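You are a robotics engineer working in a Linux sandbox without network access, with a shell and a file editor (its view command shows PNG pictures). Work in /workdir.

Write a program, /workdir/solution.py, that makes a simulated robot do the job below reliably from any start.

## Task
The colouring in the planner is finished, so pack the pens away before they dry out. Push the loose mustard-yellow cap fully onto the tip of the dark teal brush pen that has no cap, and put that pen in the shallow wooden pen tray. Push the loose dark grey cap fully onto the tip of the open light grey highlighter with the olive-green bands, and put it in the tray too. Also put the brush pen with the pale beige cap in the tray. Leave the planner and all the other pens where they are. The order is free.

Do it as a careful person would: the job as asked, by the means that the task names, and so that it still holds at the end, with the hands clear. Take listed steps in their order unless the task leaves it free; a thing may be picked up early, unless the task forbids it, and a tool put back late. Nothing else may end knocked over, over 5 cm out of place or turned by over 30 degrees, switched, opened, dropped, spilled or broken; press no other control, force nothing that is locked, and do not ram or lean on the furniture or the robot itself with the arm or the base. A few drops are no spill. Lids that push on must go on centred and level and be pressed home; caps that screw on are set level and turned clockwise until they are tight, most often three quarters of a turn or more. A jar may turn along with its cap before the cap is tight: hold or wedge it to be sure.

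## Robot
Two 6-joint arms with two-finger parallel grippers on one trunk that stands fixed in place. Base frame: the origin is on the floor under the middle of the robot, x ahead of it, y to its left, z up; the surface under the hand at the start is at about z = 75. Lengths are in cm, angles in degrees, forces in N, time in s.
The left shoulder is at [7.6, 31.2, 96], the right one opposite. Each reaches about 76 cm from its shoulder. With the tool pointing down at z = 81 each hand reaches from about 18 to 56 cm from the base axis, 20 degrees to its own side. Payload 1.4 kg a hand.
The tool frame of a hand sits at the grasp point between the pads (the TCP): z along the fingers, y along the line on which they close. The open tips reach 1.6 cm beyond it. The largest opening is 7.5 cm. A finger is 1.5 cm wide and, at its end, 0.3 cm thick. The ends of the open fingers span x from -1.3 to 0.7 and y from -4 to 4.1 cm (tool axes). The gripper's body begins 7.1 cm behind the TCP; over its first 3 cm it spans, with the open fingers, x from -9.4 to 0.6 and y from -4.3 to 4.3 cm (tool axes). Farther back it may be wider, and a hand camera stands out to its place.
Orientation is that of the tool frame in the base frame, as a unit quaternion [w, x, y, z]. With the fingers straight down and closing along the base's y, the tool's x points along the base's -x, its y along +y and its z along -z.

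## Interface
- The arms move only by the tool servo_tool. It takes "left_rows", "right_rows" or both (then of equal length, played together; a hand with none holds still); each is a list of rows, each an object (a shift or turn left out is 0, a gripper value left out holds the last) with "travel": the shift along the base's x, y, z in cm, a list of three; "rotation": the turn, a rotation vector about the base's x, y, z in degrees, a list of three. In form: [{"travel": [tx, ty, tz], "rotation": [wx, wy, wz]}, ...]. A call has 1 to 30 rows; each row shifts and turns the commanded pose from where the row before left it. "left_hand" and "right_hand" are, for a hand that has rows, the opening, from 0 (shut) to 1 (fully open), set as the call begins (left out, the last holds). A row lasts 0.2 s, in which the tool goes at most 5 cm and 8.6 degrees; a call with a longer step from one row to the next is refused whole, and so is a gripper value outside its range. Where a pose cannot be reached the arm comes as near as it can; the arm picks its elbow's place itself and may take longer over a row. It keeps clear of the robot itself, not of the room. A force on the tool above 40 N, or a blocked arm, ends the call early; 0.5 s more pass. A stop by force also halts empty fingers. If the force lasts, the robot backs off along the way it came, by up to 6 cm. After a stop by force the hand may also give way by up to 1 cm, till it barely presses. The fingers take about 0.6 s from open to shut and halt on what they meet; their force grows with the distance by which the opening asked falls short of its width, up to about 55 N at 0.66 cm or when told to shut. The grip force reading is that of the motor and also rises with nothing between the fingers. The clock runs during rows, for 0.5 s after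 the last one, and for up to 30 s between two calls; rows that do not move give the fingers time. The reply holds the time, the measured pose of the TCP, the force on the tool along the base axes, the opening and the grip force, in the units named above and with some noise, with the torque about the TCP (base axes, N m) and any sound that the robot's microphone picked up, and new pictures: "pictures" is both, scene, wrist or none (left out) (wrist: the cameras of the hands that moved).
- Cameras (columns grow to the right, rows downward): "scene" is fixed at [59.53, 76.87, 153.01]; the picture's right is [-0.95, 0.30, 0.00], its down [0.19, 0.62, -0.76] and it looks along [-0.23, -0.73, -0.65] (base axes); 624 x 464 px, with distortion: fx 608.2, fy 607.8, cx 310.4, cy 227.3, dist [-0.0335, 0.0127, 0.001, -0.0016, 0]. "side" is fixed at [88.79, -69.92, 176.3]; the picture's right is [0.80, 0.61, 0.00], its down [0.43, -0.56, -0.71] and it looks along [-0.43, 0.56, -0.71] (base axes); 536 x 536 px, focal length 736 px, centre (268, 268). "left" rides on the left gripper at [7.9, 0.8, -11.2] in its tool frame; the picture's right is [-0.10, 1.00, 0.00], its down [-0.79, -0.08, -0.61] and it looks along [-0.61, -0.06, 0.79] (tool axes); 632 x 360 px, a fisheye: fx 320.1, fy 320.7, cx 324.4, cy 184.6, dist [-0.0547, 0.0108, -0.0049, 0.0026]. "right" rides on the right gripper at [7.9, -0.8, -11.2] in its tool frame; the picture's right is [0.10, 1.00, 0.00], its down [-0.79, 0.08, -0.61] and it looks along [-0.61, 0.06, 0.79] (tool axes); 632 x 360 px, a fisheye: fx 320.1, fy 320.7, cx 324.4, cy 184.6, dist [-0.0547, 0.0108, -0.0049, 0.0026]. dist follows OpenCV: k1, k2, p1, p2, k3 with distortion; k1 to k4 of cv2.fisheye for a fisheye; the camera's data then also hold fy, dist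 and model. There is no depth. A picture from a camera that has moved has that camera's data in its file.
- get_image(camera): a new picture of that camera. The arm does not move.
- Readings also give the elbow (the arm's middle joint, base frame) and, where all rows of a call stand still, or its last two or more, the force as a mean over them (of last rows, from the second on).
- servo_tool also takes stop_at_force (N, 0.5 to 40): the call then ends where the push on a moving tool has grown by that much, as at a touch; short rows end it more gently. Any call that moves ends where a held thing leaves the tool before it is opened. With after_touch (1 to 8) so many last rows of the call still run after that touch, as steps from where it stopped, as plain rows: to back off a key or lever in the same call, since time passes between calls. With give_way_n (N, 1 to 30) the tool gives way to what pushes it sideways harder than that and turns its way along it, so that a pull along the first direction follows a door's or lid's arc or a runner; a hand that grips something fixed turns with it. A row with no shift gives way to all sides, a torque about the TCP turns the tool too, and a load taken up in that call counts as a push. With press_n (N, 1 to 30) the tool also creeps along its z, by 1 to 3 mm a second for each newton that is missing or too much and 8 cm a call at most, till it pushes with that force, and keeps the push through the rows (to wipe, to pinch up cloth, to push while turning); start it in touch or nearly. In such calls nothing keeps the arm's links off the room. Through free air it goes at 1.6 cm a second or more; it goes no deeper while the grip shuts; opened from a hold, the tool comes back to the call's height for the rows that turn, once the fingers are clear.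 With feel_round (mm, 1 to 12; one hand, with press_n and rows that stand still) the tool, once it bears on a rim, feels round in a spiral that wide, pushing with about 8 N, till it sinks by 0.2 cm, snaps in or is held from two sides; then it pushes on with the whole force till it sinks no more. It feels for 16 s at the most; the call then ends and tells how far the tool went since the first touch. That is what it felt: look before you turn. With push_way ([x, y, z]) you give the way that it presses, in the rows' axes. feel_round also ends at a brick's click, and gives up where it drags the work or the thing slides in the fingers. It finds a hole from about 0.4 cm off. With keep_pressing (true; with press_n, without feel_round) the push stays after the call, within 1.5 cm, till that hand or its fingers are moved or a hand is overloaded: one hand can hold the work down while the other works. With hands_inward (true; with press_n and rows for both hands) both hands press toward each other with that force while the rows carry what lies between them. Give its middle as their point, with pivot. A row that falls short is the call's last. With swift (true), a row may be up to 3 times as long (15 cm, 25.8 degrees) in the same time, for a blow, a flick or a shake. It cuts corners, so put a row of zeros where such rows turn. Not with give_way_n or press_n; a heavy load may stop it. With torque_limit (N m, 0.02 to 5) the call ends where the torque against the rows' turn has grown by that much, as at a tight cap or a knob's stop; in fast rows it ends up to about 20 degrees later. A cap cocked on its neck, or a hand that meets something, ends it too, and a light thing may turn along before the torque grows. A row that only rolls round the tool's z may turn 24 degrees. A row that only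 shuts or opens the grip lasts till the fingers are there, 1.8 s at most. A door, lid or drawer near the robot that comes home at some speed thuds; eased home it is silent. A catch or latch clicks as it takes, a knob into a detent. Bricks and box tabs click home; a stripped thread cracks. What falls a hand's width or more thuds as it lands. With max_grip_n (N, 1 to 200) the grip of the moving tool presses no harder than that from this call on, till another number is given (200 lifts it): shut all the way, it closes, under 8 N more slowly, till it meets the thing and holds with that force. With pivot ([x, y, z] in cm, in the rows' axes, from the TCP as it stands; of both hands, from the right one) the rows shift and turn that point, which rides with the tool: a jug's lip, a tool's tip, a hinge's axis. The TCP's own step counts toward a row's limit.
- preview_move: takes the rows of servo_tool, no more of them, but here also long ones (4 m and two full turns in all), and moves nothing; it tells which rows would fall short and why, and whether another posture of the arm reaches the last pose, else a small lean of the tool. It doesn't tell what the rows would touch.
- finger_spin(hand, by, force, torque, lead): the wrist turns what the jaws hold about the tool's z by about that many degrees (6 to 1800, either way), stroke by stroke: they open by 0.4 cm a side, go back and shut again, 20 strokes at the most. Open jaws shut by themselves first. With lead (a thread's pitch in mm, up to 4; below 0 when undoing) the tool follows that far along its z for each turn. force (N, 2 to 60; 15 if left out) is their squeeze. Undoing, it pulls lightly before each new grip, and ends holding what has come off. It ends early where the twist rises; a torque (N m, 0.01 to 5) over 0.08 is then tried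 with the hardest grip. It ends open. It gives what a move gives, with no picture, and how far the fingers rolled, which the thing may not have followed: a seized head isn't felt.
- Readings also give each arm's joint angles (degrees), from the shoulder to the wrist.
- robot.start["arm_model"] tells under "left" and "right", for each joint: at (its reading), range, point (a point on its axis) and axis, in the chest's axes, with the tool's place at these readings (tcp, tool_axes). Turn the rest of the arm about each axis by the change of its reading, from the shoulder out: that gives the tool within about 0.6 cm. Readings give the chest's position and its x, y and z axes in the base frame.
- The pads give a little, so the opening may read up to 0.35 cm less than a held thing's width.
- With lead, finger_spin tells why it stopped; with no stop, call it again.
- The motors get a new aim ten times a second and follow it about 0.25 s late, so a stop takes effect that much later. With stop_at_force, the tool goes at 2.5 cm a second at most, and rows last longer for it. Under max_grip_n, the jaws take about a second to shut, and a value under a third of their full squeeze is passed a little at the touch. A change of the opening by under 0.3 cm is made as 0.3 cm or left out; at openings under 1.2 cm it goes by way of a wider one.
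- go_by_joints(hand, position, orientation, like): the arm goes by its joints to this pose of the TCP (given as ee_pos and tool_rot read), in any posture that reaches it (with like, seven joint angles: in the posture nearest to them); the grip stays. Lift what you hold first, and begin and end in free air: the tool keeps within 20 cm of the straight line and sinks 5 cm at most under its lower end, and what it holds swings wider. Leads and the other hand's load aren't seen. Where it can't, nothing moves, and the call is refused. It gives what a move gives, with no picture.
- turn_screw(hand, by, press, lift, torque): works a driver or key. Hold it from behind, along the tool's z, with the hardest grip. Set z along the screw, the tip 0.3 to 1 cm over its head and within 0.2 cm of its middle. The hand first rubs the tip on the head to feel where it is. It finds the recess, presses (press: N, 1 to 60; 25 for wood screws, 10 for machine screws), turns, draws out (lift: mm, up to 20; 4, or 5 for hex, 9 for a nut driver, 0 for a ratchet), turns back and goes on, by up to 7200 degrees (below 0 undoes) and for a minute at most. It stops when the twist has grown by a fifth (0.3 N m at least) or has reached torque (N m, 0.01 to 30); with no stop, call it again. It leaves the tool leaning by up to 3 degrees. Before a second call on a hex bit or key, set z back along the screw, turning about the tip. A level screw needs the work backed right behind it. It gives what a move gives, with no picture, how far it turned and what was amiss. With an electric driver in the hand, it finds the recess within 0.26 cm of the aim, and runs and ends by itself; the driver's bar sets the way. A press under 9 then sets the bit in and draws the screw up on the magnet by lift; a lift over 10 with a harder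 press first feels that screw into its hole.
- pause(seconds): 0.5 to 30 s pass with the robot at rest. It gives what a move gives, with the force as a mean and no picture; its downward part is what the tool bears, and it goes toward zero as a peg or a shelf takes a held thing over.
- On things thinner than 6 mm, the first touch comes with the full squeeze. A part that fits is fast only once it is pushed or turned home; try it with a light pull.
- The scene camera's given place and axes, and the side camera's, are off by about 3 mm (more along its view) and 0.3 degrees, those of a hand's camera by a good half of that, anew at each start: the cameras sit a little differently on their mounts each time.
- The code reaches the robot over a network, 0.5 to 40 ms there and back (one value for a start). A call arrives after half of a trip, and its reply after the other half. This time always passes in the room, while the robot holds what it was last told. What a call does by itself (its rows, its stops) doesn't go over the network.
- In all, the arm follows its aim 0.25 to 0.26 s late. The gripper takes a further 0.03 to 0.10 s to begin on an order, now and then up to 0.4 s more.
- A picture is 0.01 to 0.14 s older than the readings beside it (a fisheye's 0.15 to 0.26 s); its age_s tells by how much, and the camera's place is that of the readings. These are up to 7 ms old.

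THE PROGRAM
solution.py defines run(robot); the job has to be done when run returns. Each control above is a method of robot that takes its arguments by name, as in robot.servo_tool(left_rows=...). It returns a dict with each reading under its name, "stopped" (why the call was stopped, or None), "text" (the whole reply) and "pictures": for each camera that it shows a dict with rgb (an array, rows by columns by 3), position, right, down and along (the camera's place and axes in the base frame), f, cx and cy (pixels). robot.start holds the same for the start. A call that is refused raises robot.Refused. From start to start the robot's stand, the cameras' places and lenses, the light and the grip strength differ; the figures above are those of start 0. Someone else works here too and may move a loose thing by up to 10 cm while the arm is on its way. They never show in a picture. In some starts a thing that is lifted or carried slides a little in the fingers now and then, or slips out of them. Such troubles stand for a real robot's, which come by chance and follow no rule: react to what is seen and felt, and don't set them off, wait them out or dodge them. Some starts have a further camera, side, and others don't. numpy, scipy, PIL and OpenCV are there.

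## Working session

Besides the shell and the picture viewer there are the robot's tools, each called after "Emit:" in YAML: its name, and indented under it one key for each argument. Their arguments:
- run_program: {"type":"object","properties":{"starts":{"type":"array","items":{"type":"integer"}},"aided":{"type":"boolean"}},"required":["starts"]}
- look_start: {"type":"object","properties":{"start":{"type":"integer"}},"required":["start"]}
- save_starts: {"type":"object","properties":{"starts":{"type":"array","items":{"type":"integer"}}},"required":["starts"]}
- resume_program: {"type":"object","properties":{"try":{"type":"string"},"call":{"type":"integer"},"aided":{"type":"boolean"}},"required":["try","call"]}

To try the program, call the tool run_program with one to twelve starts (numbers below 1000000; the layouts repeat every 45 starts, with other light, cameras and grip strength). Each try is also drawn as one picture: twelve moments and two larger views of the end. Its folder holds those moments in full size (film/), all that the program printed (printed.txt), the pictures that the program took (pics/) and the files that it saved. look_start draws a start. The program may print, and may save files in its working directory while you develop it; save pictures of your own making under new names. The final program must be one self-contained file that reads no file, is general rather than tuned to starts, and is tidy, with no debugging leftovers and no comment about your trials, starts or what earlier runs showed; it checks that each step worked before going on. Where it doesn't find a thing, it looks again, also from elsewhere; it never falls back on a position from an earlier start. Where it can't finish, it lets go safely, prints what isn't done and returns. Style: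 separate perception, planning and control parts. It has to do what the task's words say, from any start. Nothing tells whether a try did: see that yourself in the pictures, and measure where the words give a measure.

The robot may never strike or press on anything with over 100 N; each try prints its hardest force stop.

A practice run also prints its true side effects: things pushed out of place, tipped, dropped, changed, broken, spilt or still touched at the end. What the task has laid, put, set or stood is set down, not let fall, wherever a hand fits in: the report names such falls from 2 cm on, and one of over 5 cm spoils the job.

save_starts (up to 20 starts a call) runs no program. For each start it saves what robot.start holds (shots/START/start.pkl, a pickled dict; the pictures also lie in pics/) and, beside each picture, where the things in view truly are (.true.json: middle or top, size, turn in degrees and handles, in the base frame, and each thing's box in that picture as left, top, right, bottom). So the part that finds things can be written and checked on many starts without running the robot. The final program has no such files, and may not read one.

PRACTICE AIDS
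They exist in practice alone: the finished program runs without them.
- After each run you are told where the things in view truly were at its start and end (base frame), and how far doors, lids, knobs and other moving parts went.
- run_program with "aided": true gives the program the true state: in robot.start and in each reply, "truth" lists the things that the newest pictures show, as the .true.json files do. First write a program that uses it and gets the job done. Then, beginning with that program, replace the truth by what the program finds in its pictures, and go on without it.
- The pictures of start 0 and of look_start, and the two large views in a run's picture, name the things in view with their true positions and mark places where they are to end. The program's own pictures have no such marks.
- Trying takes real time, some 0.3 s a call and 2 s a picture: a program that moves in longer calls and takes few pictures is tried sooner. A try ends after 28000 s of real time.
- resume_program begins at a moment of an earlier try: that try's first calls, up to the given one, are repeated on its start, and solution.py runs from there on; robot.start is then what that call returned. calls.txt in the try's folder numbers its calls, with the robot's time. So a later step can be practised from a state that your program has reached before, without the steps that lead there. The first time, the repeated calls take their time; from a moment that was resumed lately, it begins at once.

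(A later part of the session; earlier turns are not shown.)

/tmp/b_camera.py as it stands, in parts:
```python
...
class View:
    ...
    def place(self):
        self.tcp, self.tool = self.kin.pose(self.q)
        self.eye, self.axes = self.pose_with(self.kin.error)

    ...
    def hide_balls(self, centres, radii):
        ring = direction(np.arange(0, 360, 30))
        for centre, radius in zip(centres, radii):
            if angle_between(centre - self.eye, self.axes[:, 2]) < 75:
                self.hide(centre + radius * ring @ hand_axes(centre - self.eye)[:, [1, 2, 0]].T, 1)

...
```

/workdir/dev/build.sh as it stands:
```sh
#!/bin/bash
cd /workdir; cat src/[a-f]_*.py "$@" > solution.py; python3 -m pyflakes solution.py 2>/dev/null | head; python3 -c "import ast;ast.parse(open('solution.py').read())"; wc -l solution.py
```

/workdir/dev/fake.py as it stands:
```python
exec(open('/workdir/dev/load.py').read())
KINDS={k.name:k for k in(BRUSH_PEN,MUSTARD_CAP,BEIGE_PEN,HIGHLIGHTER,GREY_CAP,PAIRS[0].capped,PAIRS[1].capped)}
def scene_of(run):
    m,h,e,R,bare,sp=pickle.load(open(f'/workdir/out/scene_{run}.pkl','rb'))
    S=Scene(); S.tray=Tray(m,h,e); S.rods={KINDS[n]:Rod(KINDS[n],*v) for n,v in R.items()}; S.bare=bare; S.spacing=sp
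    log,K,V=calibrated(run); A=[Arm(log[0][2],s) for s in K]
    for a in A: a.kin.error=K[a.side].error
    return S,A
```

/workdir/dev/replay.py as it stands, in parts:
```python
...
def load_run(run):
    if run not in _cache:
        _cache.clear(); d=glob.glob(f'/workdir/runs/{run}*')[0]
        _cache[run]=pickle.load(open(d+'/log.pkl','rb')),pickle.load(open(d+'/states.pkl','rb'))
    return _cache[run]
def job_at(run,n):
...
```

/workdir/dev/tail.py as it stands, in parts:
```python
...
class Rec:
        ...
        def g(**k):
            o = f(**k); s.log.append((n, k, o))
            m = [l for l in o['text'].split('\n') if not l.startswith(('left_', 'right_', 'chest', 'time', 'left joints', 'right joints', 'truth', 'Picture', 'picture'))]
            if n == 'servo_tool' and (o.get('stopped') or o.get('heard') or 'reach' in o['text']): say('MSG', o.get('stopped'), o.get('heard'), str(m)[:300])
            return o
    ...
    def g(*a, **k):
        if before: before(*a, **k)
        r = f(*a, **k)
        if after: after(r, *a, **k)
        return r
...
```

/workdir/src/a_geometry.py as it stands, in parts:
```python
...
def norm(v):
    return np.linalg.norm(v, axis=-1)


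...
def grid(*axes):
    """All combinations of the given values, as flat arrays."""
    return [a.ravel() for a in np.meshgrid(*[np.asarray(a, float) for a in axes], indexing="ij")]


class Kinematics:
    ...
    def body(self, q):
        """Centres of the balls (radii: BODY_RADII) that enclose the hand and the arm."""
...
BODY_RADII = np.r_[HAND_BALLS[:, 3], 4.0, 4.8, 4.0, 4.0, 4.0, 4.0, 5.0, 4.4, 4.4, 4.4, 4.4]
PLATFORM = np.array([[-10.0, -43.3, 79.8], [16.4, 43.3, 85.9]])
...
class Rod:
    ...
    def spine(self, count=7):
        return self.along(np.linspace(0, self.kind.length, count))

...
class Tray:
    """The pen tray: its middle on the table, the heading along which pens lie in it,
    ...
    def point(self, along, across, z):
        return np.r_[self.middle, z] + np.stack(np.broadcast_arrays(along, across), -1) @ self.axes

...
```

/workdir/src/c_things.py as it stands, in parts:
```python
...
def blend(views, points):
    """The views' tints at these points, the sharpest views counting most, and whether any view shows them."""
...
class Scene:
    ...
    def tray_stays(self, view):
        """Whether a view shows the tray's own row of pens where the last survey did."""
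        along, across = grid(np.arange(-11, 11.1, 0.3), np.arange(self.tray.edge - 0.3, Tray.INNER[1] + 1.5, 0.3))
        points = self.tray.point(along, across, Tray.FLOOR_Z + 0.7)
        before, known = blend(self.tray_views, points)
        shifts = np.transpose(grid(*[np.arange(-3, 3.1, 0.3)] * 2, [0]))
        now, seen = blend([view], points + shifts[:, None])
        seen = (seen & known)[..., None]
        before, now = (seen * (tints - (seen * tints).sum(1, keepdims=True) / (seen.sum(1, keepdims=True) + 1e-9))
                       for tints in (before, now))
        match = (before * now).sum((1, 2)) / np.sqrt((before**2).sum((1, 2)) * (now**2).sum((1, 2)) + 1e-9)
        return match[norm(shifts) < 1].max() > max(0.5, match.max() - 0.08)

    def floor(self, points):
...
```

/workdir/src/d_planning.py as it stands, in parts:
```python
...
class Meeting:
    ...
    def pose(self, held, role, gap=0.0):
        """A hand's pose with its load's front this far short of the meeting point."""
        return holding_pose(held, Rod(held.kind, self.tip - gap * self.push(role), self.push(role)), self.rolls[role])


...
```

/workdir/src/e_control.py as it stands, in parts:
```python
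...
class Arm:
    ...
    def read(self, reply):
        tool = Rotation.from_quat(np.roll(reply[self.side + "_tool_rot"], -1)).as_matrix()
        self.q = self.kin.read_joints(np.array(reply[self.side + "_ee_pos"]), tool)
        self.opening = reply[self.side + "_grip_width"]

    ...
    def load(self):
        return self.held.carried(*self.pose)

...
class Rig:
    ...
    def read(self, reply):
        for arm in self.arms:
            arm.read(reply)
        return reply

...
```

```bash
cd /workdir; cat > dev/t45.py <<'E'
exec(open('/workdir/dev/replay.py').read())
# tray_stays on the looks after each PUT into the tray
import re
def match(S,view):
    along, across = grid(np.arange(-11, 11.1, 0.3), np.arange(S.tray.edge - 0.3, Tray.INNER[1] + 1.5, 0.3))
    points = S.tray.point(along, across, Tray.FLOOR_Z + 0.7)
    before, known = blend(S.tray_views, points)
    shifts = np.transpose(grid(*[np.arange(-3, 3.1, 0.3)] * 2, [0]))
    now, seen = blend([view], points + shifts[:, None])
    seen = (seen & known)[..., None]
    before, now = (seen * (tints - (seen * tints).sum(1, keepdims=True) / (seen.sum(1, keepdims=True) + 1e-9)) for tints in (before, now))
    m = (before * now).sum((1, 2)) / np.sqrt((before**2).sum((1, 2)) * (now**2).sum((1, 2)) + 1e-9)
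    return f"near {m[norm(shifts)<1].max():.2f} best {m.max():.2f} at {shifts[m.argmax()][:2]} seen {seen[220].mean():.2f}"
for run in sys.argv[1:]:
    log,states=load_run(run); notes=open(glob.glob(f'/workdir/runs/{run}*')[0]+'/notes.txt').read()
    surveys=[int(x) for x in re.findall(r'\[(\d+) t\d+\] survey',notes)]
    looks=[s[0] for s in states if s[1]=='look']
    for n,rest in re.findall(r'\[(\d+) t\d+\] PUT (.*)',notes):
        n=int(n); mid=np.array(re.search(r'\[(.*?)\]',rest).group(1).split(),float)
        if mid[2]<75.9: continue
        sv=max(s for s in surveys if s<=n); ls=[l for l in looks if l<=sv][-14:]; ls=[l for l in ls if l>sv-31]
        Jn,_=job_at(run,[l for l in looks if l>n][0]); V=[]
        for l in ls:
            J,vs=job_at(run,l)
            for v in vs: v.kin.error=[a for a in Jn.rig.arms if a.side==v.kin.side][0].kin.error; v.place(); V.append(v)
        for l in [l for l in looks if l>n][:2]:
            J,vs=job_at(run,l); v=vs[0]; arm=[a for a in J.rig.arms if a.side==v.kin.side][0]
            if not arm.held: continue
            v.hide_balls(arm.load.spine(25), np.full(25, 0.9)); J.scene.tray_views=V; t=time.time()
            print(run,l,rest[:28],J.scene.tray_stays(v),f'{time.time()-t:.1f}s',match(J.scene,v),flush=True)
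E
(python3 dev/t45.py 015_start9 015_start0 015_start1 > out/a.txt 2>&1 &) ; python3 dev/t45.py 015_start2 015_start3 015_start8; sleep 20; cat out/a.txt
```

```text
015_start2 105 left capped highlighter mid  True 0.6s near 0.75 best 0.75 at [ 0.3 -0. ] seen 0.87
015_start2 108 left capped highlighter mid  True 0.4s near 0.77 best 0.77 at [ 0.3 -0. ] seen 0.81
015_start2 212 right capped brush pen mid [ True 0.4s near 0.71 best 0.71 at [ 0.3 -0. ] seen 0.93
015_start2 215 right capped brush pen mid [ True 0.4s near 0.69 best 0.69 at [ 0.3 -0. ] seen 0.88
015_start2 237 left beige-capped pen mid [2 True 0.5s near 0.74 best 0.74 at [ 0.3 -0. ] seen 0.84
015_start2 240 left beige-capped pen mid [2 True 0.5s near 0.72 best 0.72 at [ 0.3 -0. ] seen 0.79
015_start3 42 right open highlighter mid [ True 0.5s near 0.80 best 0.80 at [-0. -0.] seen 0.85
015_start3 45 right open highlighter mid [ True 0.4s near 0.76 best 0.76 at [ 0.3 -0. ] seen 0.81
015_start3 103 left capped highlighter mid  True 0.5s near 0.84 best 0.84 at [ 0.3 -0. ] seen 0.84
015_start3 106 left capped highlighter mid  True 0.4s near 0.80 best 0.80 at [ 0.3 -0. ] seen 0.77
015_start3 287 left beige-capped pen mid [3 True 0.4s near 0.78 best 0.78 at [ 0.6 -0. ] seen 0.62
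015_start3 290 left beige-capped pen mid [3 True 0.4s near 0.74 best 0.74 at [0.9 0.3] seen 0.64
015_start8 133 left capped highlighter mid  False 0.4s near 0.62 best 0.91 at [-2.7  0.3] seen 0.02
015_start8 136 left capped highlighter mid  False 0.4s near 0.59 best 0.90 at [-1.8  0.6] seen 0.02
015_start8 395 left beige-capped pen mid [3 True 0.4s near 0.67 best 0.67 at [0.6 0.3] seen 0.92
015_start8 398 left beige-capped pen mid [3 True 0.3s near 0.64 best 0.64 at [0.6 0.3] seen 0.91
015_start9 146 left capped highlighter mid  False 0.5s near 0.00 best 0.00 at [-3. -3.] seen 0.00
015_start9 149 left capped highlighter mid  False 0.4s near 0.00 best 0.00 at [-3. -3.] seen 0.00
015_start9 290 left capped brush pen mid [3 True 0.5s near 0.67 best 0.67 at [ 0.3 -0. ] seen 0.07
015_start9 293 left capped brush pen mid [3 True 0.3s near 0.75 best 0.75 at [0.6 0.3] seen 0.04
015_start9 315 right capped brush pen mid [ True 0.3s near 0.62 best 0.62 at [0.9 0.3] seen 0.05
015_start9 318 right capped brush pen mid [ True 0.4s near 0.75 best 0.75 at [0.6 0.3] seen 0.05
015_start9 337 right capped brush pen mid [ True 0.4s near 0.79 best 0.79 at [0.6 0.3] seen 0.05
015_start9 340 right capped brush pen mid [ True 0.3s near 0.68 best 0.68 at [0.6 0.6] seen 0.05
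015_start9 360 left beige-capped pen mid [  False 0.4s near 0.33 best 0.69 at [1.2 1.2] seen 0.06
015_start9 363 left beige-capped pen mid [  False 0.3s near 0.33 best 0.71 at [1.5 1.8] seen 0.07
015_start9 382 left beige-capped pen mid [  True 0.4s near 0.81 best 0.81 at [ 0.3 -0. ] seen 0.55
015_start9 400 left beige-capped pen mid [  True 0.4s near 0.78 best 0.78 at [ 0.9 -0. ] seen 0.54
015_start0 42 right open highlighter mid [ True 0.4s near 0.80 best 0.80 at [-0. -0.] seen 0.91
015_start0 45 right open highlighter mid [ True 0.4s near 0.76 best 0.76 at [-0. -0.] seen 0.86
015_start0 101 left capped highlighter mid  True 0.4s near 0.77 best 0.77 at [ 0.3 -0. ] seen 0.82
015_start0 104 left capped highlighter mid  True 0.3s near 0.71 best 0.71 at [ 0.6 -0. ] seen 0.81
015_start1 167 left capped highlighter mid  True 0.3s near 0.61 best 0.61 at [0.3 0.6] seen 0.11
015_start1 170 left capped highlighter mid  True 0.3s near 0.58 best 0.58 at [0.3 0.6] seen 0.10
```

```bash
cd /workdir; python3 - <<'E'
p='src/c_things.py'; s=open(p).read()
s=s.replace("""        return match[norm(shifts) < 1].max() > max(0.5, match.max() - 0.08)
""","""        match[seen.mean((1, 2)) < 0.15] = 0
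        return not match.any() or match[norm(shifts) < 1].max() > max(0.45, match.max() - 0.08)
""")
s=s.replace('"""Whether a view shows the tray\'s own row of pens where the last survey did."""','"""Whether a view shows the tray\'s own row of pens where the last survey did, if it shows the row at all."""')
open(p,'w').write(s)
E
dev/build.sh dev/tail.py
```

```text
1999 solution.py
```

Emit:
run_program:
  starts: [0,1,3,8,9,10]
  aided: true

```text
start 0: the program ran to its end; ended at 657 s after 309 calls; force stops 0; side effects: none; picture: runs/018_start0/film.png
truly, at the start (base frame, cm): ochre brush pen middle [54.0, 21.0, 75.5], turned -90.0 degrees; pen tray top [38.0, 0.0, 75.5], turned -90.0 degrees; olive highlighter middle [38.8, -23.0, 75.5], turned -90.0 degrees; sand brush pen middle [62.4, 16.0, 75.5], turned -114.0 degrees; brick brush pen middle [37.5, -1.7, 76.0], turned -90.0 degrees; mist brush pen middle [37.7, 0.3, 76.0], turned -90.0 degrees; cocoa brush pen middle [37.6, 2.4, 76.0], turned -90.0 degrees; pen tray middle [38.0, 0.0, 75.8], turned -90.0 degrees; sky brush pen middle [37.5, 4.4, 76.0], turned -90.0 degrees; plum brush pen middle [37.7, 6.5, 76.0], turned -90.0 degrees; coral brush pen middle [37.6, 8.5, 76.0], turned -90.0 degrees; brick pen cap middle [45.0, -1.7, 76.1], turned -90.0 degrees; mist pen cap middle [45.2, 0.3, 76.1], turned -90.0 degrees; moss brush pen middle [37.5, 10.6, 76.0], turned -90.0 degrees; cocoa pen cap middle [45.1, 2.4, 76.1], turned -90.0 degrees; swatch card middle [56.0, 45.0, 75.0], its own corners [[51.6, 49.7, 75.0], [53.1, 39.3, 75.0], [60.4, 40.3, 75.0], [58.9, 50.7, 75.0]], 100% lying open
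truly, at the end (base frame, cm): ochre brush pen middle [38.1, -4.5, 76.1], turned 90.0 degrees; pen tray top [38.0, 0.0, 75.5], turned -90.0 degrees; olive highlighter middle [38.7, -7.3, 76.1], turned -90.0 degrees; sand brush pen middle [37.9, -10.0, 76.0], turned -90.0 degrees; eraser middle [53.0, -52.0, 75.6], turned -70.0 degrees; swatch card middle [56.0, 45.0, 75.0], its own corners [[51.6, 49.7, 75.0], [53.1, 39.3, 75.0], [60.4, 40.3, 75.0], [58.9, 50.7, 75.0]], 100% lying open; moss brush pen middle [37.5, 10.6, 76.0], turned -90.0 degrees; coral brush pen middle [37.6, 8.5, 76.0], turned -90.0 degrees; moss pen cap middle [45.0, 10.6, 76.1], turned -90.0 degrees; olive highlighter cap middle [33.1, -7.4, 76.0], turned 90.0 degrees; sand pen cap middle [45.5, -10.0, 76.1], turned -90.0 degrees; plum brush pen middle [37.7, 6.5, 76.0], turned -90.0 degrees; coral pen cap middle [45.1, 8.5, 76.1], turned -90.0 degrees; misspelt label middle [54.5, -69.0, 75.0], turned -66.0 degrees; rose brush pen middle [66.7, -31.7, 75.5], turned 154.0 degrees; ochre pen cap middle [30.6, -4.6, 76.2], turned -90.0 degrees
truly, parts that move: label printer's power key slides from 0 (shut) to 2 (open) mm: -0 at the start, -0 to -0 on the way, -0 at the end; ink pad lid turns from 0 (shut) to 175 (open) degrees: -0 at the start, -0 to -0 on the way, -0 at the end; binder clip lever turns from 0 (shut) to 67 (open) degrees: 32.9 at the start, 32.9 to 32.9 on the way, 32.9 at the end; planner cover turns from 0 (shut) to 180 (open) degrees: 177.9 at the start, 177.9 to 177.9 on the way, 177.9 at the end
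All three pens lie capped in the tray.
[309 t656] end cpu 39

start 1: the program ran to its end; ended at 671 s after 321 calls; force stops 0; side effects: none; picture: runs/018_start1/film.png
truly, at the start (base frame, cm): ochre brush pen middle [49.0, 16.0, 75.5], turned -90.0 degrees; pen tray top [33.0, -5.0, 75.5], turned -90.0 degrees; olive highlighter middle [33.8, -28.0, 75.5], turned -90.0 degrees; sand brush pen middle [57.4, 11.0, 75.5], turned -114.0 degrees; olive highlighter cap middle [40.0, -35.9, 76.8], turned -90.0 degrees; brick brush pen middle [32.4, -6.7, 76.0], turned -90.0 degrees; brick pen cap middle [40.0, -6.7, 76.1], turned -90.0 degrees; mist brush pen middle [32.6, -4.7, 76.0], turned -90.0 degrees; pen tray middle [33.0, -5.0, 75.8], turned -90.0 degrees; mist pen cap middle [40.2, -4.7, 76.1], turned -90.0 degrees; cocoa brush pen middle [32.5, -2.6, 76.0], turned -90.0 degrees; cocoa pen cap middle [40.1, -2.6, 76.1], turned -90.0 degrees; bookmark ribbon middle [51.9, -13.9, 75.1], its own corners [[55.2, -13.4, 75.6], [55.0, -12.6, 75.6], [48.6, -14.4, 75.0], [48.9, -15.2, 75.0]], 100% lying open; sky brush pen middle [32.5, -0.6, 76.0], turned -90.0 degrees; sky pen cap middle [40.0, -0.6, 76.1], turned -90.0 degrees; plum brush pen middle [32.7, 1.5, 76.0], turned -90.0 degrees
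truly, at the end (base frame, cm): ochre brush pen middle [33.0, -9.5, 76.0], turned 90.0 degrees; pen tray top [32.9, -5.0, 75.5], turned -90.0 degrees; olive highlighter middle [33.5, -12.2, 76.1], turned -90.0 degrees; sand brush pen middle [32.0, -15.0, 76.0], turned -90.0 degrees; swatch card middle [51.0, 40.0, 75.0], its own corners [[46.6, 44.7, 75.0], [48.1, 34.3, 75.0], [55.4, 35.3, 75.0], [53.9, 45.7, 75.0]], 100% lying open; eraser middle [48.0, -57.0, 75.6], turned -70.0 degrees; sand pen cap middle [39.5, -15.0, 76.1], turned -90.0 degrees; olive highlighter cap middle [27.9, -12.1, 76.1], turned -90.0 degrees; rose brush pen middle [61.7, -36.7, 75.5], turned 154.0 degrees; ochre pen cap middle [25.4, -9.5, 76.1], turned -90.0 degrees; ink pad lid middle [64.9, 40.0, 76.4], turned to -0.0 degrees (shut 0.0, open 175.0); sepia ink pad middle [65.0, 40.0, 75.6], turned -90.0 degrees; bookmark ribbon middle [51.9, -13.9, 75.1], its own corners [[55.2, -13.4, 75.6], [55.0, -12.6, 75.6], [48.6, -14.4, 75.0], [48.9, -15.2, 75.0]], 100% lying open; brick brush pen middle [32.4, -6.7, 76.0], turned -90.0 degrees; moss brush pen middle [32.4, 5.6, 76.0], turned -90.0 degrees; rose pen cap middle [65.1, -29.9, 75.6], turned 154.0 degrees
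truly, parts that move: binder clip lever turns from 0 (shut) to 67 (open) degrees: 32.9 at the start, 32.9 to 32.9 on the way, 32.9 at the end; ink pad lid turns from 0 (shut) to 175 (open) degrees: -0 at the start, -0 to -0 on the way, -0 at the end; planner cover turns from 0 (shut) to 180 (open) degrees: 177.9 at the start, 177.9 to 177.9 on the way, 177.9 at the end
All three pens lie capped in the tray.
[321 t671] end cpu 38

start 3: the program ran to its end; ended at 609 s after 279 calls; force stops 0; side effects: none; picture: runs/018_start3/film.png
truly, at the start (base frame, cm): ochre brush pen middle [49.0, 21.0, 75.5], turned -90.0 degrees; pen tray top [33.0, 0.0, 75.5], turned -90.0 degrees; olive highlighter middle [33.8, -23.0, 75.5], turned -90.0 degrees; sand brush pen middle [57.4, 16.0, 75.5], turned -114.0 degrees; brick brush pen middle [32.5, -1.7, 76.0], turned -90.0 degrees; mist brush pen middle [32.7, 0.3, 76.0], turned -90.0 degrees; pen tray middle [33.0, 0.0, 75.8], turned -90.0 degrees; brick pen cap middle [40.0, -1.7, 76.1], turned -90.0 degrees; cocoa brush pen middle [32.6, 2.4, 76.0], turned -90.0 degrees; mist pen cap middle [40.2, 0.3, 76.1], turned -90.0 degrees; sky brush pen middle [32.5, 4.4, 76.0], turned -90.0 degrees; cocoa pen cap middle [40.1, 2.4, 76.1], turned -90.0 degrees; plum brush pen middle [32.7, 6.5, 76.0], turned -90.0 degrees; sky pen cap middle [40.0, 4.4, 76.1], turned -90.0 degrees; olive highlighter cap middle [40.0, -30.9, 76.8], turned -90.0 degrees; coral brush pen middle [32.6, 8.5, 76.0], turned -90.0 degrees
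truly, at the end (base frame, cm): ochre brush pen middle [33.1, -4.6, 76.1], turned 90.0 degrees; pen tray top [33.0, -0.1, 75.5], turned -90.0 degrees; olive highlighter middle [33.6, -7.5, 76.1], turned -90.0 degrees; sand brush pen middle [32.7, -10.1, 76.0], turned -90.0 degrees; eraser middle [48.0, -52.0, 75.6], turned -70.0 degrees; swatch card middle [51.0, 45.0, 75.0], its own corners [[46.6, 49.7, 75.0], [48.1, 39.3, 75.0], [55.4, 40.3, 75.0], [53.9, 50.7, 75.0]], 100% lying open; moss brush pen middle [32.4, 10.5, 76.0], turned -90.0 degrees; moss pen cap middle [40.0, 10.5, 76.1], turned -90.0 degrees; rose brush pen middle [61.7, -31.7, 75.5], turned 154.0 degrees; ink pad lid middle [64.9, 45.0, 76.4], turned to -0.0 degrees (shut 0.0, open 175.0); sand pen cap middle [40.2, -10.1, 76.1], turned -90.0 degrees; coral brush pen middle [32.5, 8.5, 76.0], turned -90.0 degrees; misspelt label middle [49.5, -69.0, 75.0], turned -66.0 degrees; sepia ink pad middle [65.0, 45.0, 75.6], turned -90.0 degrees; olive highlighter cap middle [28.0, -7.6, 76.1], turned 90.0 degrees; coral pen cap middle [40.1, 8.5, 76.1], turned -90.0 degrees
truly, parts that move: label printer's power key slides from 0 (shut) to 2 (open) mm: -0 at the start, -0 to -0 on the way, -0 at the end; print key slides from 0 (shut) to 2 (open) mm: -0 at the start, -0 to -0 on the way, -0 at the end; binder clip lever turns from 0 (shut) to 67 (open) degrees: 32.9 at the start, 32.9 to 32.9 on the way, 32.9 at the end; ink pad lid turns from 0 (shut) to 175 (open) degrees: -0 at the start, -0 to -0 on the way, -0 at the end; binder clip lever turns from 0 (shut) to 68 (open) degrees: 31.4 at the start, 31.4 to 31.4 on the way, 31.4 at the end; planner cover turns from 0 (shut) to 180 (open) degrees: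 177.9 at the start, 177.9 to 177.9 on the way, 177.9 at the end
All three pens lie capped in the tray.
[279 t609] end cpu 39

start 8: the program ran to its end; ended at 868 s after 398 calls; force stops 0; side effects: none; picture: runs/018_start8/film.png
truly, at the start (base frame, cm): ochre brush pen middle [54.0, 21.0, 75.5], turned -90.0 degrees; pen tray top [38.0, 0.0, 75.5], turned -90.0 degrees; olive highlighter middle [38.8, -23.0, 75.5], turned -90.0 degrees; sand brush pen middle [62.4, 16.0, 75.5], turned -114.0 degrees; brick brush pen middle [37.5, -1.7, 76.0], turned -90.0 degrees; mist brush pen middle [37.7, 0.3, 76.0], turned -90.0 degrees; pen tray middle [38.0, 0.0, 75.8], turned -90.0 degrees; cocoa brush pen middle [37.6, 2.4, 76.0], turned -90.0 degrees; sky brush pen middle [37.5, 4.4, 76.0], turned -90.0 degrees; brick pen cap middle [45.0, -1.7, 76.1], turned -90.0 degrees; mist pen cap middle [45.2, 0.3, 76.1], turned -90.0 degrees; plum brush pen middle [37.7, 6.5, 76.0], turned -90.0 degrees; cocoa pen cap middle [45.1, 2.4, 76.1], turned -90.0 degrees; olive highlighter cap middle [45.0, -30.9, 76.8], turned -90.0 degrees; coral brush pen middle [37.6, 8.5, 76.0], turned -90.0 degrees; sky pen cap middle [45.0, 4.4, 76.1], turned -90.0 degrees
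truly, at the end (base frame, cm): ochre brush pen middle [38.1, -4.4, 76.1], turned 90.0 degrees; pen tray top [38.0, 0.0, 75.5], turned -90.0 degrees; olive highlighter middle [38.5, -7.2, 76.1], turned -90.0 degrees; sand brush pen middle [37.8, -10.0, 76.0], turned -90.0 degrees; eraser middle [53.0, -52.0, 75.6], turned -70.0 degrees; swatch card middle [56.0, 45.0, 75.0], its own corners [[51.6, 49.7, 75.0], [53.1, 39.3, 75.0], [60.4, 40.3, 75.0], [58.9, 50.7, 75.0]], 100% lying open; moss brush pen middle [37.5, 10.6, 76.0], turned -90.0 degrees; olive highlighter cap middle [32.8, -7.3, 76.1], turned 90.0 degrees; coral brush pen middle [37.5, 8.5, 76.0], turned -90.0 degrees; sand pen cap middle [45.3, -10.1, 76.1], turned -90.0 degrees; moss pen cap middle [45.0, 10.6, 76.1], turned -90.0 degrees; plum brush pen middle [37.6, 6.5, 76.0], turned -90.0 degrees; rose brush pen middle [66.7, -31.7, 75.5], turned 154.0 degrees; misspelt label middle [54.5, -69.0, 75.0], turned -66.0 degrees; coral pen cap middle [45.1, 8.5, 76.1], turned -90.0 degrees; ochre pen cap middle [30.5, -4.4, 76.2], turned 90.0 degrees
truly, parts that move: label printer's power key slides from 0 (shut) to 2 (open) mm: -0 at the start, -0 to -0 on the way, -0 at the end; binder clip lever turns from 0 (shut) to 67 (open) degrees: 32.9 at the start, 32.9 to 32.9 on the way, 32.9 at the end; ink pad lid turns from 0 (shut) to 175 (open) degrees: -0 at the start, -0 to -0 on the way, -0 at the end; planner cover turns from 0 (shut) to 180 (open) degrees: 177.9 at the start, 177.9 to 177.9 on the way, 177.9 at the end
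Trouble: a move was cut short: stopped in row 21 (right hand): the held thing left the tool; the commanded pose is now the measured one.
All three pens lie capped in the tray.
[398 t868] end cpu 52

start 9: the program ran to its end; ended at 652 s after 305 calls; force stops 0; side effects: none; picture: runs/018_start9/film.png
truly, at the start (base frame, cm): ochre brush pen middle [49.0, 16.0, 75.5], turned -90.0 degrees; pen tray top [33.0, -5.0, 75.5], turned -90.0 degrees; olive highlighter middle [33.8, -28.0, 75.5], turned -90.0 degrees; sand brush pen middle [57.4, 11.0, 75.5], turned -114.0 degrees; moss brush pen middle [32.5, 5.6, 76.0], turned -90.0 degrees; coral brush pen middle [32.6, 3.5, 76.0], turned -90.0 degrees; plum brush pen middle [32.7, 1.5, 76.0], turned -90.0 degrees; moss pen cap middle [40.0, 5.6, 76.1], turned -90.0 degrees; olive highlighter cap middle [40.0, -35.9, 76.8], turned -90.0 degrees; ochre pen cap middle [37.6, 23.0, 75.6], turned -90.0 degrees; brick brush pen middle [32.4, -6.7, 76.0], turned -90.0 degrees; sky brush pen middle [32.5, -0.6, 76.0], turned -90.0 degrees; coral pen cap middle [40.1, 3.5, 76.1], turned -90.0 degrees; brick pen cap middle [40.0, -6.7, 76.1], turned -90.0 degrees; mist brush pen middle [32.6, -4.7, 76.0], turned -90.0 degrees; plum pen cap middle [40.2, 1.5, 76.1], turned -90.0 degrees
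truly, at the end (base frame, cm): ochre brush pen middle [33.0, -9.4, 76.1], turned 90.0 degrees; pen tray top [32.9, -5.0, 75.5], turned -90.0 degrees; olive highlighter middle [33.5, -12.1, 76.1], turned -90.0 degrees; sand brush pen middle [32.0, -14.8, 76.0], turned -90.0 degrees; swatch card middle [51.0, 40.0, 75.0], its own corners [[46.6, 44.7, 75.0], [48.1, 34.3, 75.0], [55.4, 35.3, 75.0], [53.9, 45.7, 75.0]], 100% lying open; sand pen cap middle [39.5, -14.8, 76.1], turned -90.0 degrees; olive highlighter cap middle [27.8, -12.2, 76.1], turned 90.0 degrees; rose brush pen middle [61.7, -36.7, 75.5], turned 154.0 degrees; ochre pen cap middle [25.5, -9.4, 76.1], turned -91.0 degrees; shopping card middle [59.0, 58.0, 75.0], its own corners [[55.8, 63.5, 75.0], [54.9, 53.1, 75.0], [62.2, 52.4, 75.0], [63.2, 62.9, 75.0]], 100% lying open; ink pad lid middle [64.9, 40.0, 76.4], turned to -0.0 degrees (shut 0.0, open 175.0); sepia ink pad middle [65.0, 40.0, 75.6], turned -90.0 degrees; brick brush pen middle [32.4, -6.7, 76.0], turned -90.0 degrees; bookmark ribbon middle [51.9, -13.9, 75.1], its own corners [[55.2, -13.4, 75.6], [55.0, -12.6, 75.6], [48.6, -14.4, 75.0], [48.9, -15.2, 75.0]], 100% lying open; brick pen cap middle [39.9, -6.7, 76.1], turned -90.0 degrees; moss brush pen middle [32.4, 5.6, 76.0], turned -90.0 degrees
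truly, parts that move: binder clip lever turns from 0 (shut) to 67 (open) degrees: 32.9 at the start, 32.9 to 32.9 on the way, 32.9 at the end; ink pad lid turns from 0 (shut) to 175 (open) degrees: -0 at the start, -0 to -0 on the way, -0 at the end; planner cover turns from 0 (shut) to 180 (open) degrees: 177.9 at the start, 177.9 to 177.9 on the way, 177.9 at the end
All three pens lie capped in the tray.
[305 t652] end cpu 38

start 10: the program ran to its end; ended at 439 s after 207 calls; force stops 0; side effects: pen ochre/cap is still touched; picture: runs/018_start10/film.png
truly, at the start (base frame, cm): ochre brush pen middle [44.0, 21.0, 75.5], turned -90.0 degrees; pen tray top [28.0, 0.0, 75.5], turned -90.0 degrees; olive highlighter middle [28.8, -23.0, 75.5], turned -90.0 degrees; sand brush pen middle [52.4, 16.0, 75.5], turned -114.0 degrees; brick pen cap middle [35.0, -1.7, 76.1], turned -90.0 degrees; brick brush pen middle [27.5, -1.7, 76.0], turned -90.0 degrees; mist pen cap middle [35.2, 0.3, 76.1], turned -90.0 degrees; mist brush pen middle [27.7, 0.3, 76.0], turned -90.0 degrees; pen tray middle [28.0, 0.0, 75.8], turned -90.0 degrees; cocoa pen cap middle [35.1, 2.4, 76.1], turned -90.0 degrees; cocoa brush pen middle [27.6, 2.4, 76.0], turned -90.0 degrees; sky pen cap middle [35.0, 4.4, 76.1], turned -90.0 degrees; sky brush pen middle [27.5, 4.4, 76.0], turned -90.0 degrees; bookmark ribbon middle [46.9, -8.9, 75.1], its own corners [[50.2, -8.4, 75.6], [50.0, -7.6, 75.6], [43.6, -9.4, 75.0], [43.9, -10.2, 75.0]], 100% lying open; plum pen cap middle [35.2, 6.5, 76.1], turned -90.0 degrees; olive highlighter cap middle [35.0, -30.9, 76.8], turned -90.0 degrees
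truly, at the end (base frame, cm): ochre brush pen middle [30.4, 26.9, 75.5], turned -61.0 degrees; pen tray top [28.0, 0.0, 75.5], turned -90.0 degrees; olive highlighter middle [28.6, -7.6, 76.1], turned -91.0 degrees; sand brush pen middle [52.4, 16.0, 75.5], turned -114.0 degrees; ochre pen cap middle [21.2, 17.3, 83.4], turned -56.0 degrees; moss brush pen middle [27.5, 10.6, 76.0], turned -90.0 degrees; coral brush pen middle [27.6, 8.5, 76.0], turned -90.0 degrees; plum brush pen middle [27.7, 6.5, 76.0], turned -90.0 degrees; sky brush pen middle [27.5, 4.4, 76.0], turned -90.0 degrees; cocoa brush pen middle [27.6, 2.4, 76.0], turned -90.0 degrees; moss pen cap middle [35.0, 10.6, 76.1], turned -90.0 degrees; coral pen cap middle [35.1, 8.5, 76.1], turned -90.0 degrees; mist brush pen middle [27.6, 0.3, 76.0], turned -90.0 degrees; plum pen cap middle [35.2, 6.5, 76.1], turned -90.0 degrees; pen tray middle [28.0, 0.0, 75.8], turned -90.0 degrees; brick brush pen middle [27.4, -1.7, 76.0], turned -90.0 degrees
truly, parts that move: label printer's power key slides from 0 (shut) to 2 (open) mm: -0 at the start, -0 to -0 on the way, -0 at the end; print key slides from 0 (shut) to 2 (open) mm: -0 at the start, -0 to -0 on the way, -0 at the end; binder clip lever turns from 0 (shut) to 67 (open) degrees: 32.9 at the start, 32.9 to 32.9 on the way, 32.9 at the end; ink pad lid turns from 0 (shut) to 175 (open) degrees: -0 at the start, -0 to -0 on the way, -0 at the end; binder clip lever turns from 0 (shut) to 68 (open) degrees: 31.4 at the start, 31.4 to 31.4 on the way, 31.4 at the end; planner cover turns from 0 (shut) to 180 (open) degrees: 177.9 at the start, 177.9 to 177.9 on the way, 177.9 at the end
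Trouble: a move was cut short: out of reach.
Trouble: a move was cut short: out of reach.
Trouble: a move was cut short: out of reach.
Trouble: a move was cut short: out of reach.
Trouble: a move was cut short: out of reach.
Trouble: a move was cut short: out of reach.
Trouble: a move was cut short: out of reach.
Trouble: a move was cut short: out of reach.
Trouble: a move was cut short: out of reach.
Trouble: a move was cut short: out of reach.
Trouble: a move was cut short: out of reach.
Trouble: a move was cut short: out of reach.
Trouble: a move was cut short: out of reach.
Trouble: a move was cut short: out of reach.
Trouble: a move was cut short: out of reach.
Trouble: a move was cut short: out of reach.
Not done: the mustard cap is not on its pen; the capped brush pen is not seen in the tray; the beige-capped pen is not seen in the tray.
[207 t439] end cpu 32
```

```bash
cd /workdir; cat dev/n.sh; W=330 dev/n.sh 018_start10 140 207 'glide' | head -70
```

```text
#!/bin/bash
# n.sh RUN from to [pattern to drop]
awk -v a=$2 -v b=$3 '{ if (match($0,/^\[[0-9]+/)) n=substr($0,2,RLENGTH-1)+0; if (n>=a && n<=b) print }' /workdir/runs/$1*/notes.txt | grep -vE "${4:-zzzz}" | sed -E 's/\(array\(//; s/np.float64//g; s/ +/ /g' | cut -c1-${W:-200}
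[141 t308] spot open brush pen mid [43.64 20.9 75.5 ] hd 0.3 rise -0.0 sure 1.00 moved [-0.34 -0.12 0. ] T [44. , 21. , 75.5]), -90.0, 90)
[144 t312] spot open brush pen mid [43.72 21.02 75.5 ] hd 0.4 rise -0.0 sure 1.00 moved [ 0.08 0.12 -0. ] T [44. , 21. , 75.5]), -90.0, 90)
[150 t323] load open brush pen mid [43.77 21.09 79.37] hd 0.3 rise 0.1 sup 1.00 [5.6] 0 back 4.90>4.90 T [43.8, 21.1, 79.4]), -90.0, 90)
[150 t323] width 0.88
[150 t323] PUT left open brush pen mid [28. 20. 75.5] hd -20.0 rise 0.0
[152 t327] load open brush pen mid [28.16 19.94 79.89] hd -19.9 rise -0.6 sup 1.00 [5.6] 0 back 4.90>4.90 T [28.3, 20.1, 80. ]), -110.0, 91)
[155 t332] load open brush pen mid [27.89 20.07 77.55] hd -20.1 rise 0.2 sup 1.00 [5.6] 0 back 4.90>4.90 T [28. , 20.2, 77.6]), -110.0, 90)
[161 t342] spot open brush pen mid [27.85 19.97 75.5 ] hd -20.0 rise -0.0 sure 1.00 moved [-0.15 -0.03 -0. ] T [28.1, 20. , 75.5]), -110.0, 90)
[161 t342] TAKE mustard cap left back 4.0 way [1. 0. 0.]
[164 t354] spot mustard cap mid [36.17 29.93 75.61] hd -79.5 rise -0.0 sure 1.00 moved [ 0.01 -0.01 -0. ] T [36.3, 30. , 75.6]), -170.0, 91)
[167 t358] spot mustard cap mid [36.14 29.79 75.61] hd -79.7 rise 0.0 sure 1.00 moved [-0.03 -0.14 -0. ] T [36.3, 30. , 75.6]), -170.0, 91)
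[172 t367] load mustard cap mid [36.16 29.93 79.79] hd -79.8 rise 0.0 sup 1.00 [2.] 3 back 4.00>3.92 T [36.3, 30. , 79.8]), -170.0, 90)
[172 t367] width 1.17
[172 t367] TAKE open brush pen right back 4.9 way [1. 0. 0.]
[176 t381] spot open brush pen mid [27.82 20.09 75.5 ] hd -19.8 rise 0.0 sure 1.00 moved [-0.03 0.13 -0. ] T [28.1, 20. , 75.5]), -110.0, 90)
[178 t384] spot open brush pen mid [27.89 20.08 75.5 ] hd -19.9 rise 0.0 sure 1.00 moved [ 0.07 -0.01 0. ] T [28.1, 20. , 75.5]), -110.0, 90)
[184 t395] load open brush pen mid [28.01 20.16 79.87] hd -19.7 rise 0.1 sup 1.00 [2.8] 1 back 4.90>5.03 T [28.2, 20.2, 79.7]), -110.0, 90)
[184 t395] width 0.88
[184 t395] MEET right [25. 18. 82.] -150.0 0.0 [-60. 0.]
[187 t412] MSG None None ["left hand out of reach, approached as far as the arm can: row 3 (row 3: the arm would meet the robot's body; short by 2.1 cm and 4.0 degrees)"]
[187 t412] TROUBLE a move was cut short: out of reach
[188 t413] MSG None None ["left hand out of reach, approached as far as the arm can: row 2 (row 2: the arm would meet the robot's body; short by 0.6 cm and 0.0 degrees)"]
[188 t413] TROUBLE a move was cut short: out of reach
[189 t414] MSG None None ["left hand out of reach, approached as far as the arm can: row 2 (row 2: the arm would meet the robot's body; short by 0.6 cm and 0.0 degrees)"]
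[189 t414] TROUBLE a move was cut short: out of reach
[190 t414] MSG None None ["left hand out of reach, approached as far as the arm can: row 2 (row 2: the arm would meet the robot's body; short by 0.6 cm and 0.0 degrees)"]
[190 t414] TROUBLE a move was cut short: out of reach
[191 t415] MSG None None ["left hand out of reach, approached as far as the arm can: row 1 (row 1: the arm would meet the robot's body; short by 0.3 cm and 1.0 degrees)"]
[191 t415] TROUBLE a move was cut short: out of reach
[192 t416] MSG None None ["left hand out of reach, approached as far as the arm can: row 2 (row 2: the arm would meet the robot's body; short by 0.6 cm and 0.0 degrees)"]
[192 t416] TROUBLE a move was cut short: out of reach
[193 t417] MSG None None ["left hand out of reach, approached as far as the arm can: row 1 (row 1: the arm would meet the robot's body; short by 0.3 cm and 1.0 degrees)"]
[193 t417] TROUBLE a move was cut short: out of reach
[194 t418] MSG None None ["left hand out of reach, approached as far as the arm can: row 2 (row 2: the arm would meet the robot's body; short by 0.7 cm and 0.0 degrees)"]
[194 t418] TROUBLE a move was cut short: out of reach
[195 t419] MSG None None ["left hand out of reach, approached as far as the arm can: row 2 (row 2: the arm would meet the robot's body; short by 0.6 cm and 0.0 degrees)"]
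[195 t419] TROUBLE a move was cut short: out of reach
[196 t420] MSG None None ["left hand out of reach, approached as far as the arm can: row 2 (row 2: the arm would meet the robot's body; short by 0.6 cm and 0.0 degrees)"]
[196 t420] TROUBLE a move was cut short: out of reach
[197 t420] MSG None None ["left hand out of reach, approached as far as the arm can: row 1 (row 1: the arm would meet the robot's body; short by 0.3 cm and 1.0 degrees)"]
[197 t420] TROUBLE a move was cut short: out of reach
[198 t421] MSG None None ["left hand out of reach, approached as far as the arm can: row 2 (row 2: the arm would meet the robot's body; short by 0.6 cm and 0.0 degrees)"]
[198 t421] TROUBLE a move was cut short: out of reach
[199 t422] MSG None None ["left hand out of reach, approached as far as the arm can: row 1 (row 1: the arm would meet the robot's body; short by 0.3 cm and 1.0 degrees)"]
[199 t422] TROUBLE a move was cut short: out of reach
[200 t423] MSG None None ["left hand out of reach, approached as far as the arm can: row 1 (row 1: the arm would meet the robot's body; short by 0.3 cm and 1.0 degrees)"]
[200 t423] TROUBLE a move was cut short: out of reach
[201 t424] MSG None None ["left hand out of reach, approached as far as the arm can: row 2 (row 2: the arm would meet the robot's body; short by 0.7 cm and 0.0 degrees)"]
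[201 t424] TROUBLE a move was cut short: out of reach
[202 t424] MSG None None ["left hand out of reach, approached as far as the arm can: row 2 (row 2: the arm would meet the robot's body; short by 0.7 cm and 0.0 degrees)"]
[202 t424] TROUBLE a move was cut short: out of reach
[207 t439] end cpu 32
```

View /workdir/runs/018_start10/film.png

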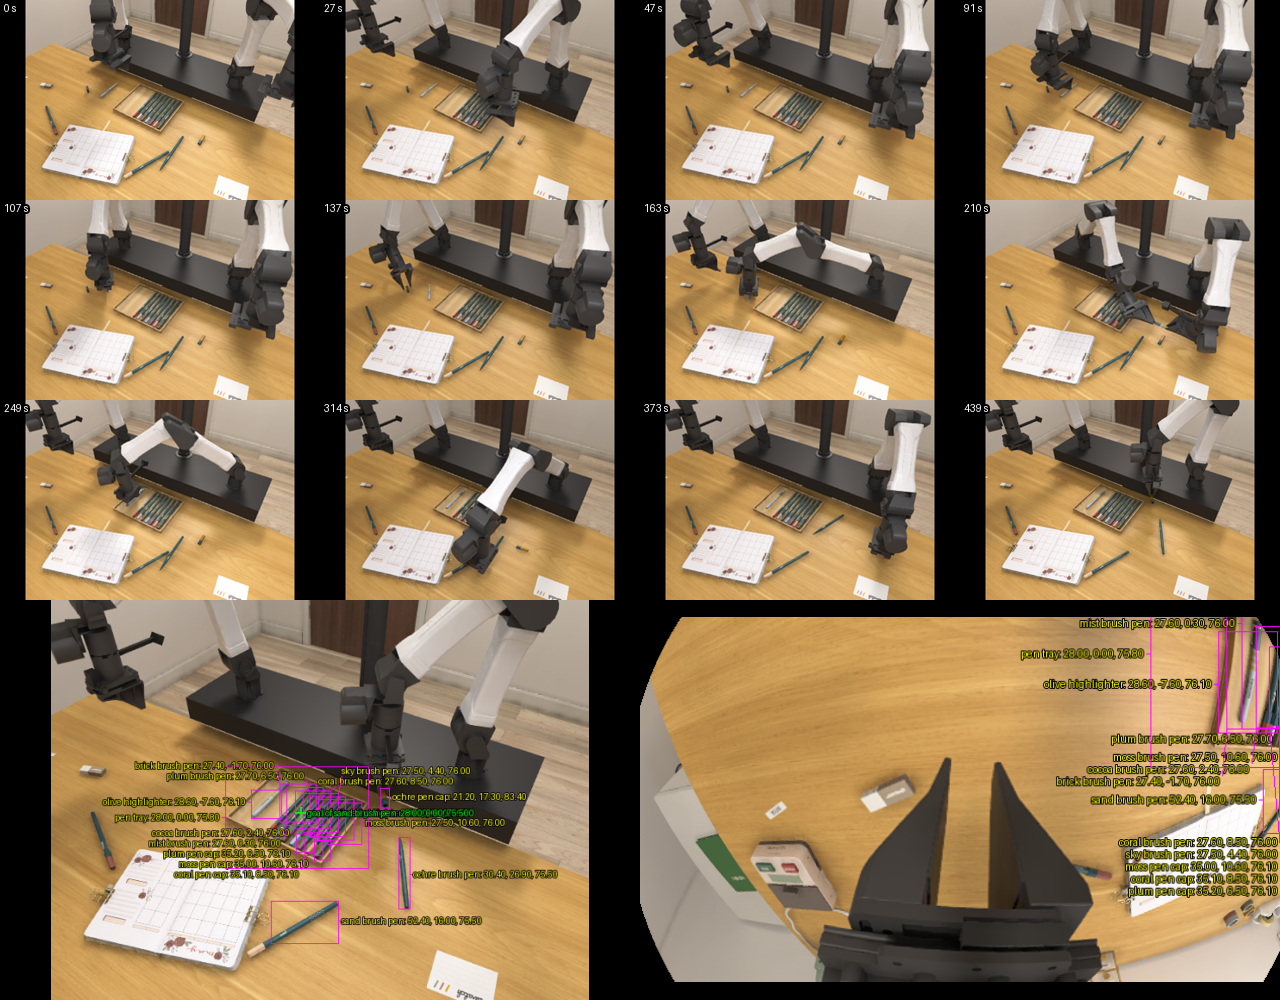

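```bash
cd /workdir; cat > dev/t46.py <<'E'
exec(open('/workdir/dev/replay.py').read())
log,states=load_run('018_start10'); J,_=job_at('018_start10',184); arm=J.rig.arms[0]; kin=arm.kin
print('err',kin.error)
for n in range(184,192):
    nm,k,o=log[n]; arm.read(o); b=kin.body(arm.q); g=norm(np.maximum(np.maximum(PLATFORM[0]-b,b-PLATFORM[1]),0))-BODY_RADII
    print(n,list(k),len(k.get('left_rows',[])),'pos',o['left_ee_pos'],'q',o['left_joint angles'],'myq',arm.q,'gap',g.min().round(2),g.argmin(),'elbow',o['left_elbow'])
    if n in(187,188): print(k['left_rows'][:5],o['text'][-400:])
print(b,g)
print(kin.pose(arm.q))
E
python3 dev/t46.py
```

```text
err [-0.21  0.18  0.12  0.53  0.56 -0.78  0.15 -0.41 -0.26  0.13 -0.95  0.04 -0.08 -0.03]
184 ['right_rows', 'pictures'] 0 pos [31.4, 42.12, 81.32] q [-23.5, 22.0, 0.0, 118.5, 38.8, 89.9, -13.0] myq [-23.53  21.98 118.47  38.87  89.89 -13.09] gap 6.9 7 elbow [16.89, 34.71, 120.5]
185 ['right_rows'] 0 pos [31.42, 42.14, 81.32] q [-23.6, 22.0, 0.0, 118.4, 38.8, 89.9, -13.0] myq [-23.58  21.93 118.51  38.76  89.86 -13.03] gap 6.88 7 elbow [16.91, 34.79, 120.5]
186 ['left_rows'] 30 pos [20.99, 20.16, 86.72] q [46.0, -17.2, 0.0, 145.2, 51.0, 88.4, -88.5] myq [ 46.01 -17.21 145.18  51.06  88.39 -88.44] gap 2.8 1 elbow [2.0, 34.2, 121.21]
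187 ['left_rows'] 6 pos [19.69, 16.32, 84.54] q [56.7, -10.0, 0.0, 145.6, 43.7, 88.4, -88.4] myq [ 56.76 -10.09 145.65  43.81  88.4  -88.32] gap 0.66 2 elbow [4.59, 32.19, 121.98]
[{'travel': [-0.4833613578558751, -1.8876659470997623, -1.055193165202411], 'rotation': [-0.07603570977229704, 0.02122009051032958, -4.99657869261752]}, {'travel': [-0.5528210452112248, -1.9143707843110604, -1.1044452488190117], 'rotation': [-0.08025989931696399, 0.00689027727155064, -4.996242429835429]}, {'travel': [-0.5528210452112248, -1.9143707843110604, -1.1044452488190117], 'rotation': [-0.08025989931696399, 0.00689027727155064, -4.996242429835429]}, {'travel': [0.0024332929461969854, 0.00247771529510743, -0.00048694821173000946], 'rotation': [-0.001841650477089841, 0.0020963735858519432, 0.01705933010639512]}, {}] , 0.834, 0.487]
right_contact_force: [-0.2, 0.3, 0.7]
right_wrist_torque: [-0.09, -0.04, 0.02]
right_grip_width: 0.88
right_grip_force: 53.5
right_joint angles: [49.4, 63.1, 0.0, 63.0, 22.3, 35.9, 34.5]
right_elbow: [22.6, -10.6, 107.91]
left joints allow a turn about the tool's z of: [20.0, -230.0]
chest position: [0.01, 0.01, 95.99]
chest axes: [[1.0, 0.0, 0.0], [0.0, 1.0, 0.0], [0.0, 0.0, 1.0]]
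188 ['left_rows'] 9 pos [19.71, 16.22, 84.54] q [56.9, -10.0, 0.0, 145.7, 43.5, 88.5, -88.3] myq [ 56.92 -10.13 145.7   43.56  88.45 -88.27] gap 0.66 2 elbow [4.59, 32.19, 121.98]
[{'travel': [-0.2783965677960438, -0.054833264858551445, 0.17137465307797584], 'rotation': [-0.6509712724758605, -0.29402486724167093, -0.13267150151658566]}, {'travel': [-0.6049641901452105, -0.19905828326961483, 0.004667303977157644], 'rotation': [0.0031693151681057045, 0.0507501305282253, -0.001145297762419774]}, {'travel': [-0.6050615650838971, -0.198649637051048, 0.0051120458718543205], 'rotation': [0.004591102654587692, 0.051080252771722845, -0.0011660102988998052]}, {'travel': [-0.6051223282027145, -0.19823011052564254, 0.005568949249720845], 'rotation': [0.0060400608748136, 0.0512778846789062, -0.001184376313685503]}, {'travel': [-0.605143953649911, -0.19780371664847962, 0.0060372524118577076], 'rotation': [0.007502640271823624, 0.05133619143712405, -0.0012001442252595853]}] 4, 0.834, 0.487]
right_contact_force: [-0.4, 0.2, 1.8]
right_wrist_torque: [-0.04, -0.1, -0.03]
right_grip_width: 0.88
right_grip_force: 54.1
right_joint angles: [49.4, 63.1, 0.0, 63.1, 22.3, 35.9, 34.5]
right_elbow: [22.6, -10.6, 107.91]
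left joints allow a turn about the tool's z of: [0.0, -230.0]
chest position: [0.01, 0.01, 95.99]
chest axes: [[1.0, 0.0, 0.0], [0.0, 1.0, 0.0], [0.0, 0.0, 1.0]]
189 ['left_rows'] 9 pos [19.69, 16.2, 84.54] q [57.0, -10.0, 0.0, 145.7, 43.5, 88.5, -88.2] myq [ 57.   -10.11 145.69  43.55  88.45 -88.18] gap 0.65 2 elbow [4.59, 32.19, 121.98]
190 ['left_rows'] 9 pos [19.69, 16.2, 84.54] q [57.0, -10.0, 0.0, 145.7, 43.5, 88.5, -88.2] myq [ 57.   -10.11 145.69  43.55  88.45 -88.18] gap 0.65 2 elbow [4.59, 32.19, 121.98]
191 ['left_rows'] 9 pos [19.69, 16.2, 84.54] q [57.0, -10.0, 0.0, 145.7, 43.5, 88.5, -88.2] myq [ 57.   -10.11 145.69  43.55  88.45 -88.18] gap 0.65 2 elbow [4.59, 32.19, 121.98]
[[ 19.99  16.31  83.65]
 [ 19.24  15.82  85.95]
 [ 18.58  15.38  88.95]
 [ 20.14  13.45  92.56]
 [ 17.33  17.58  92.54]
 [ 15.35  10.18  92.57]
 [ 12.54  14.32  92.55]
 [ 27.75  21.66  96.53]
 [ 23.28  18.63  97.64]
 [ 16.33  13.9   96.86]
 [ 16.33  13.92 100.96]
 [ 19.62   8.9  100.96]
 [ 16.47  13.86 108.32]
 [ 14.13  17.43 111.01]
 [ 11.79  21.01 113.69]
 [  9.45  24.58 116.37]
 [  7.11  28.16 119.05]
 [  4.77  31.73 121.73]
 [  5.27  30.97 116.53]
 [  5.76  30.21 111.33]
 [  6.26  29.45 106.13]
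 [  6.76  28.68 100.93]] [ 2.69  0.94  0.65  4.84  3.9   3.87  3.85 13.15 12.01  7.56 11.66 11.4  17.62 21.11 23.79 26.47 29.15 30.83 26.23 21.03 15.83 10.63]
(array([19.99, 16.32, 84.35]), array([[ 0.83,  0.56,  0.  ],
       [ 0.56, -0.83, -0.01],
       [-0.  ,  0.  , -1.  ]]))
```

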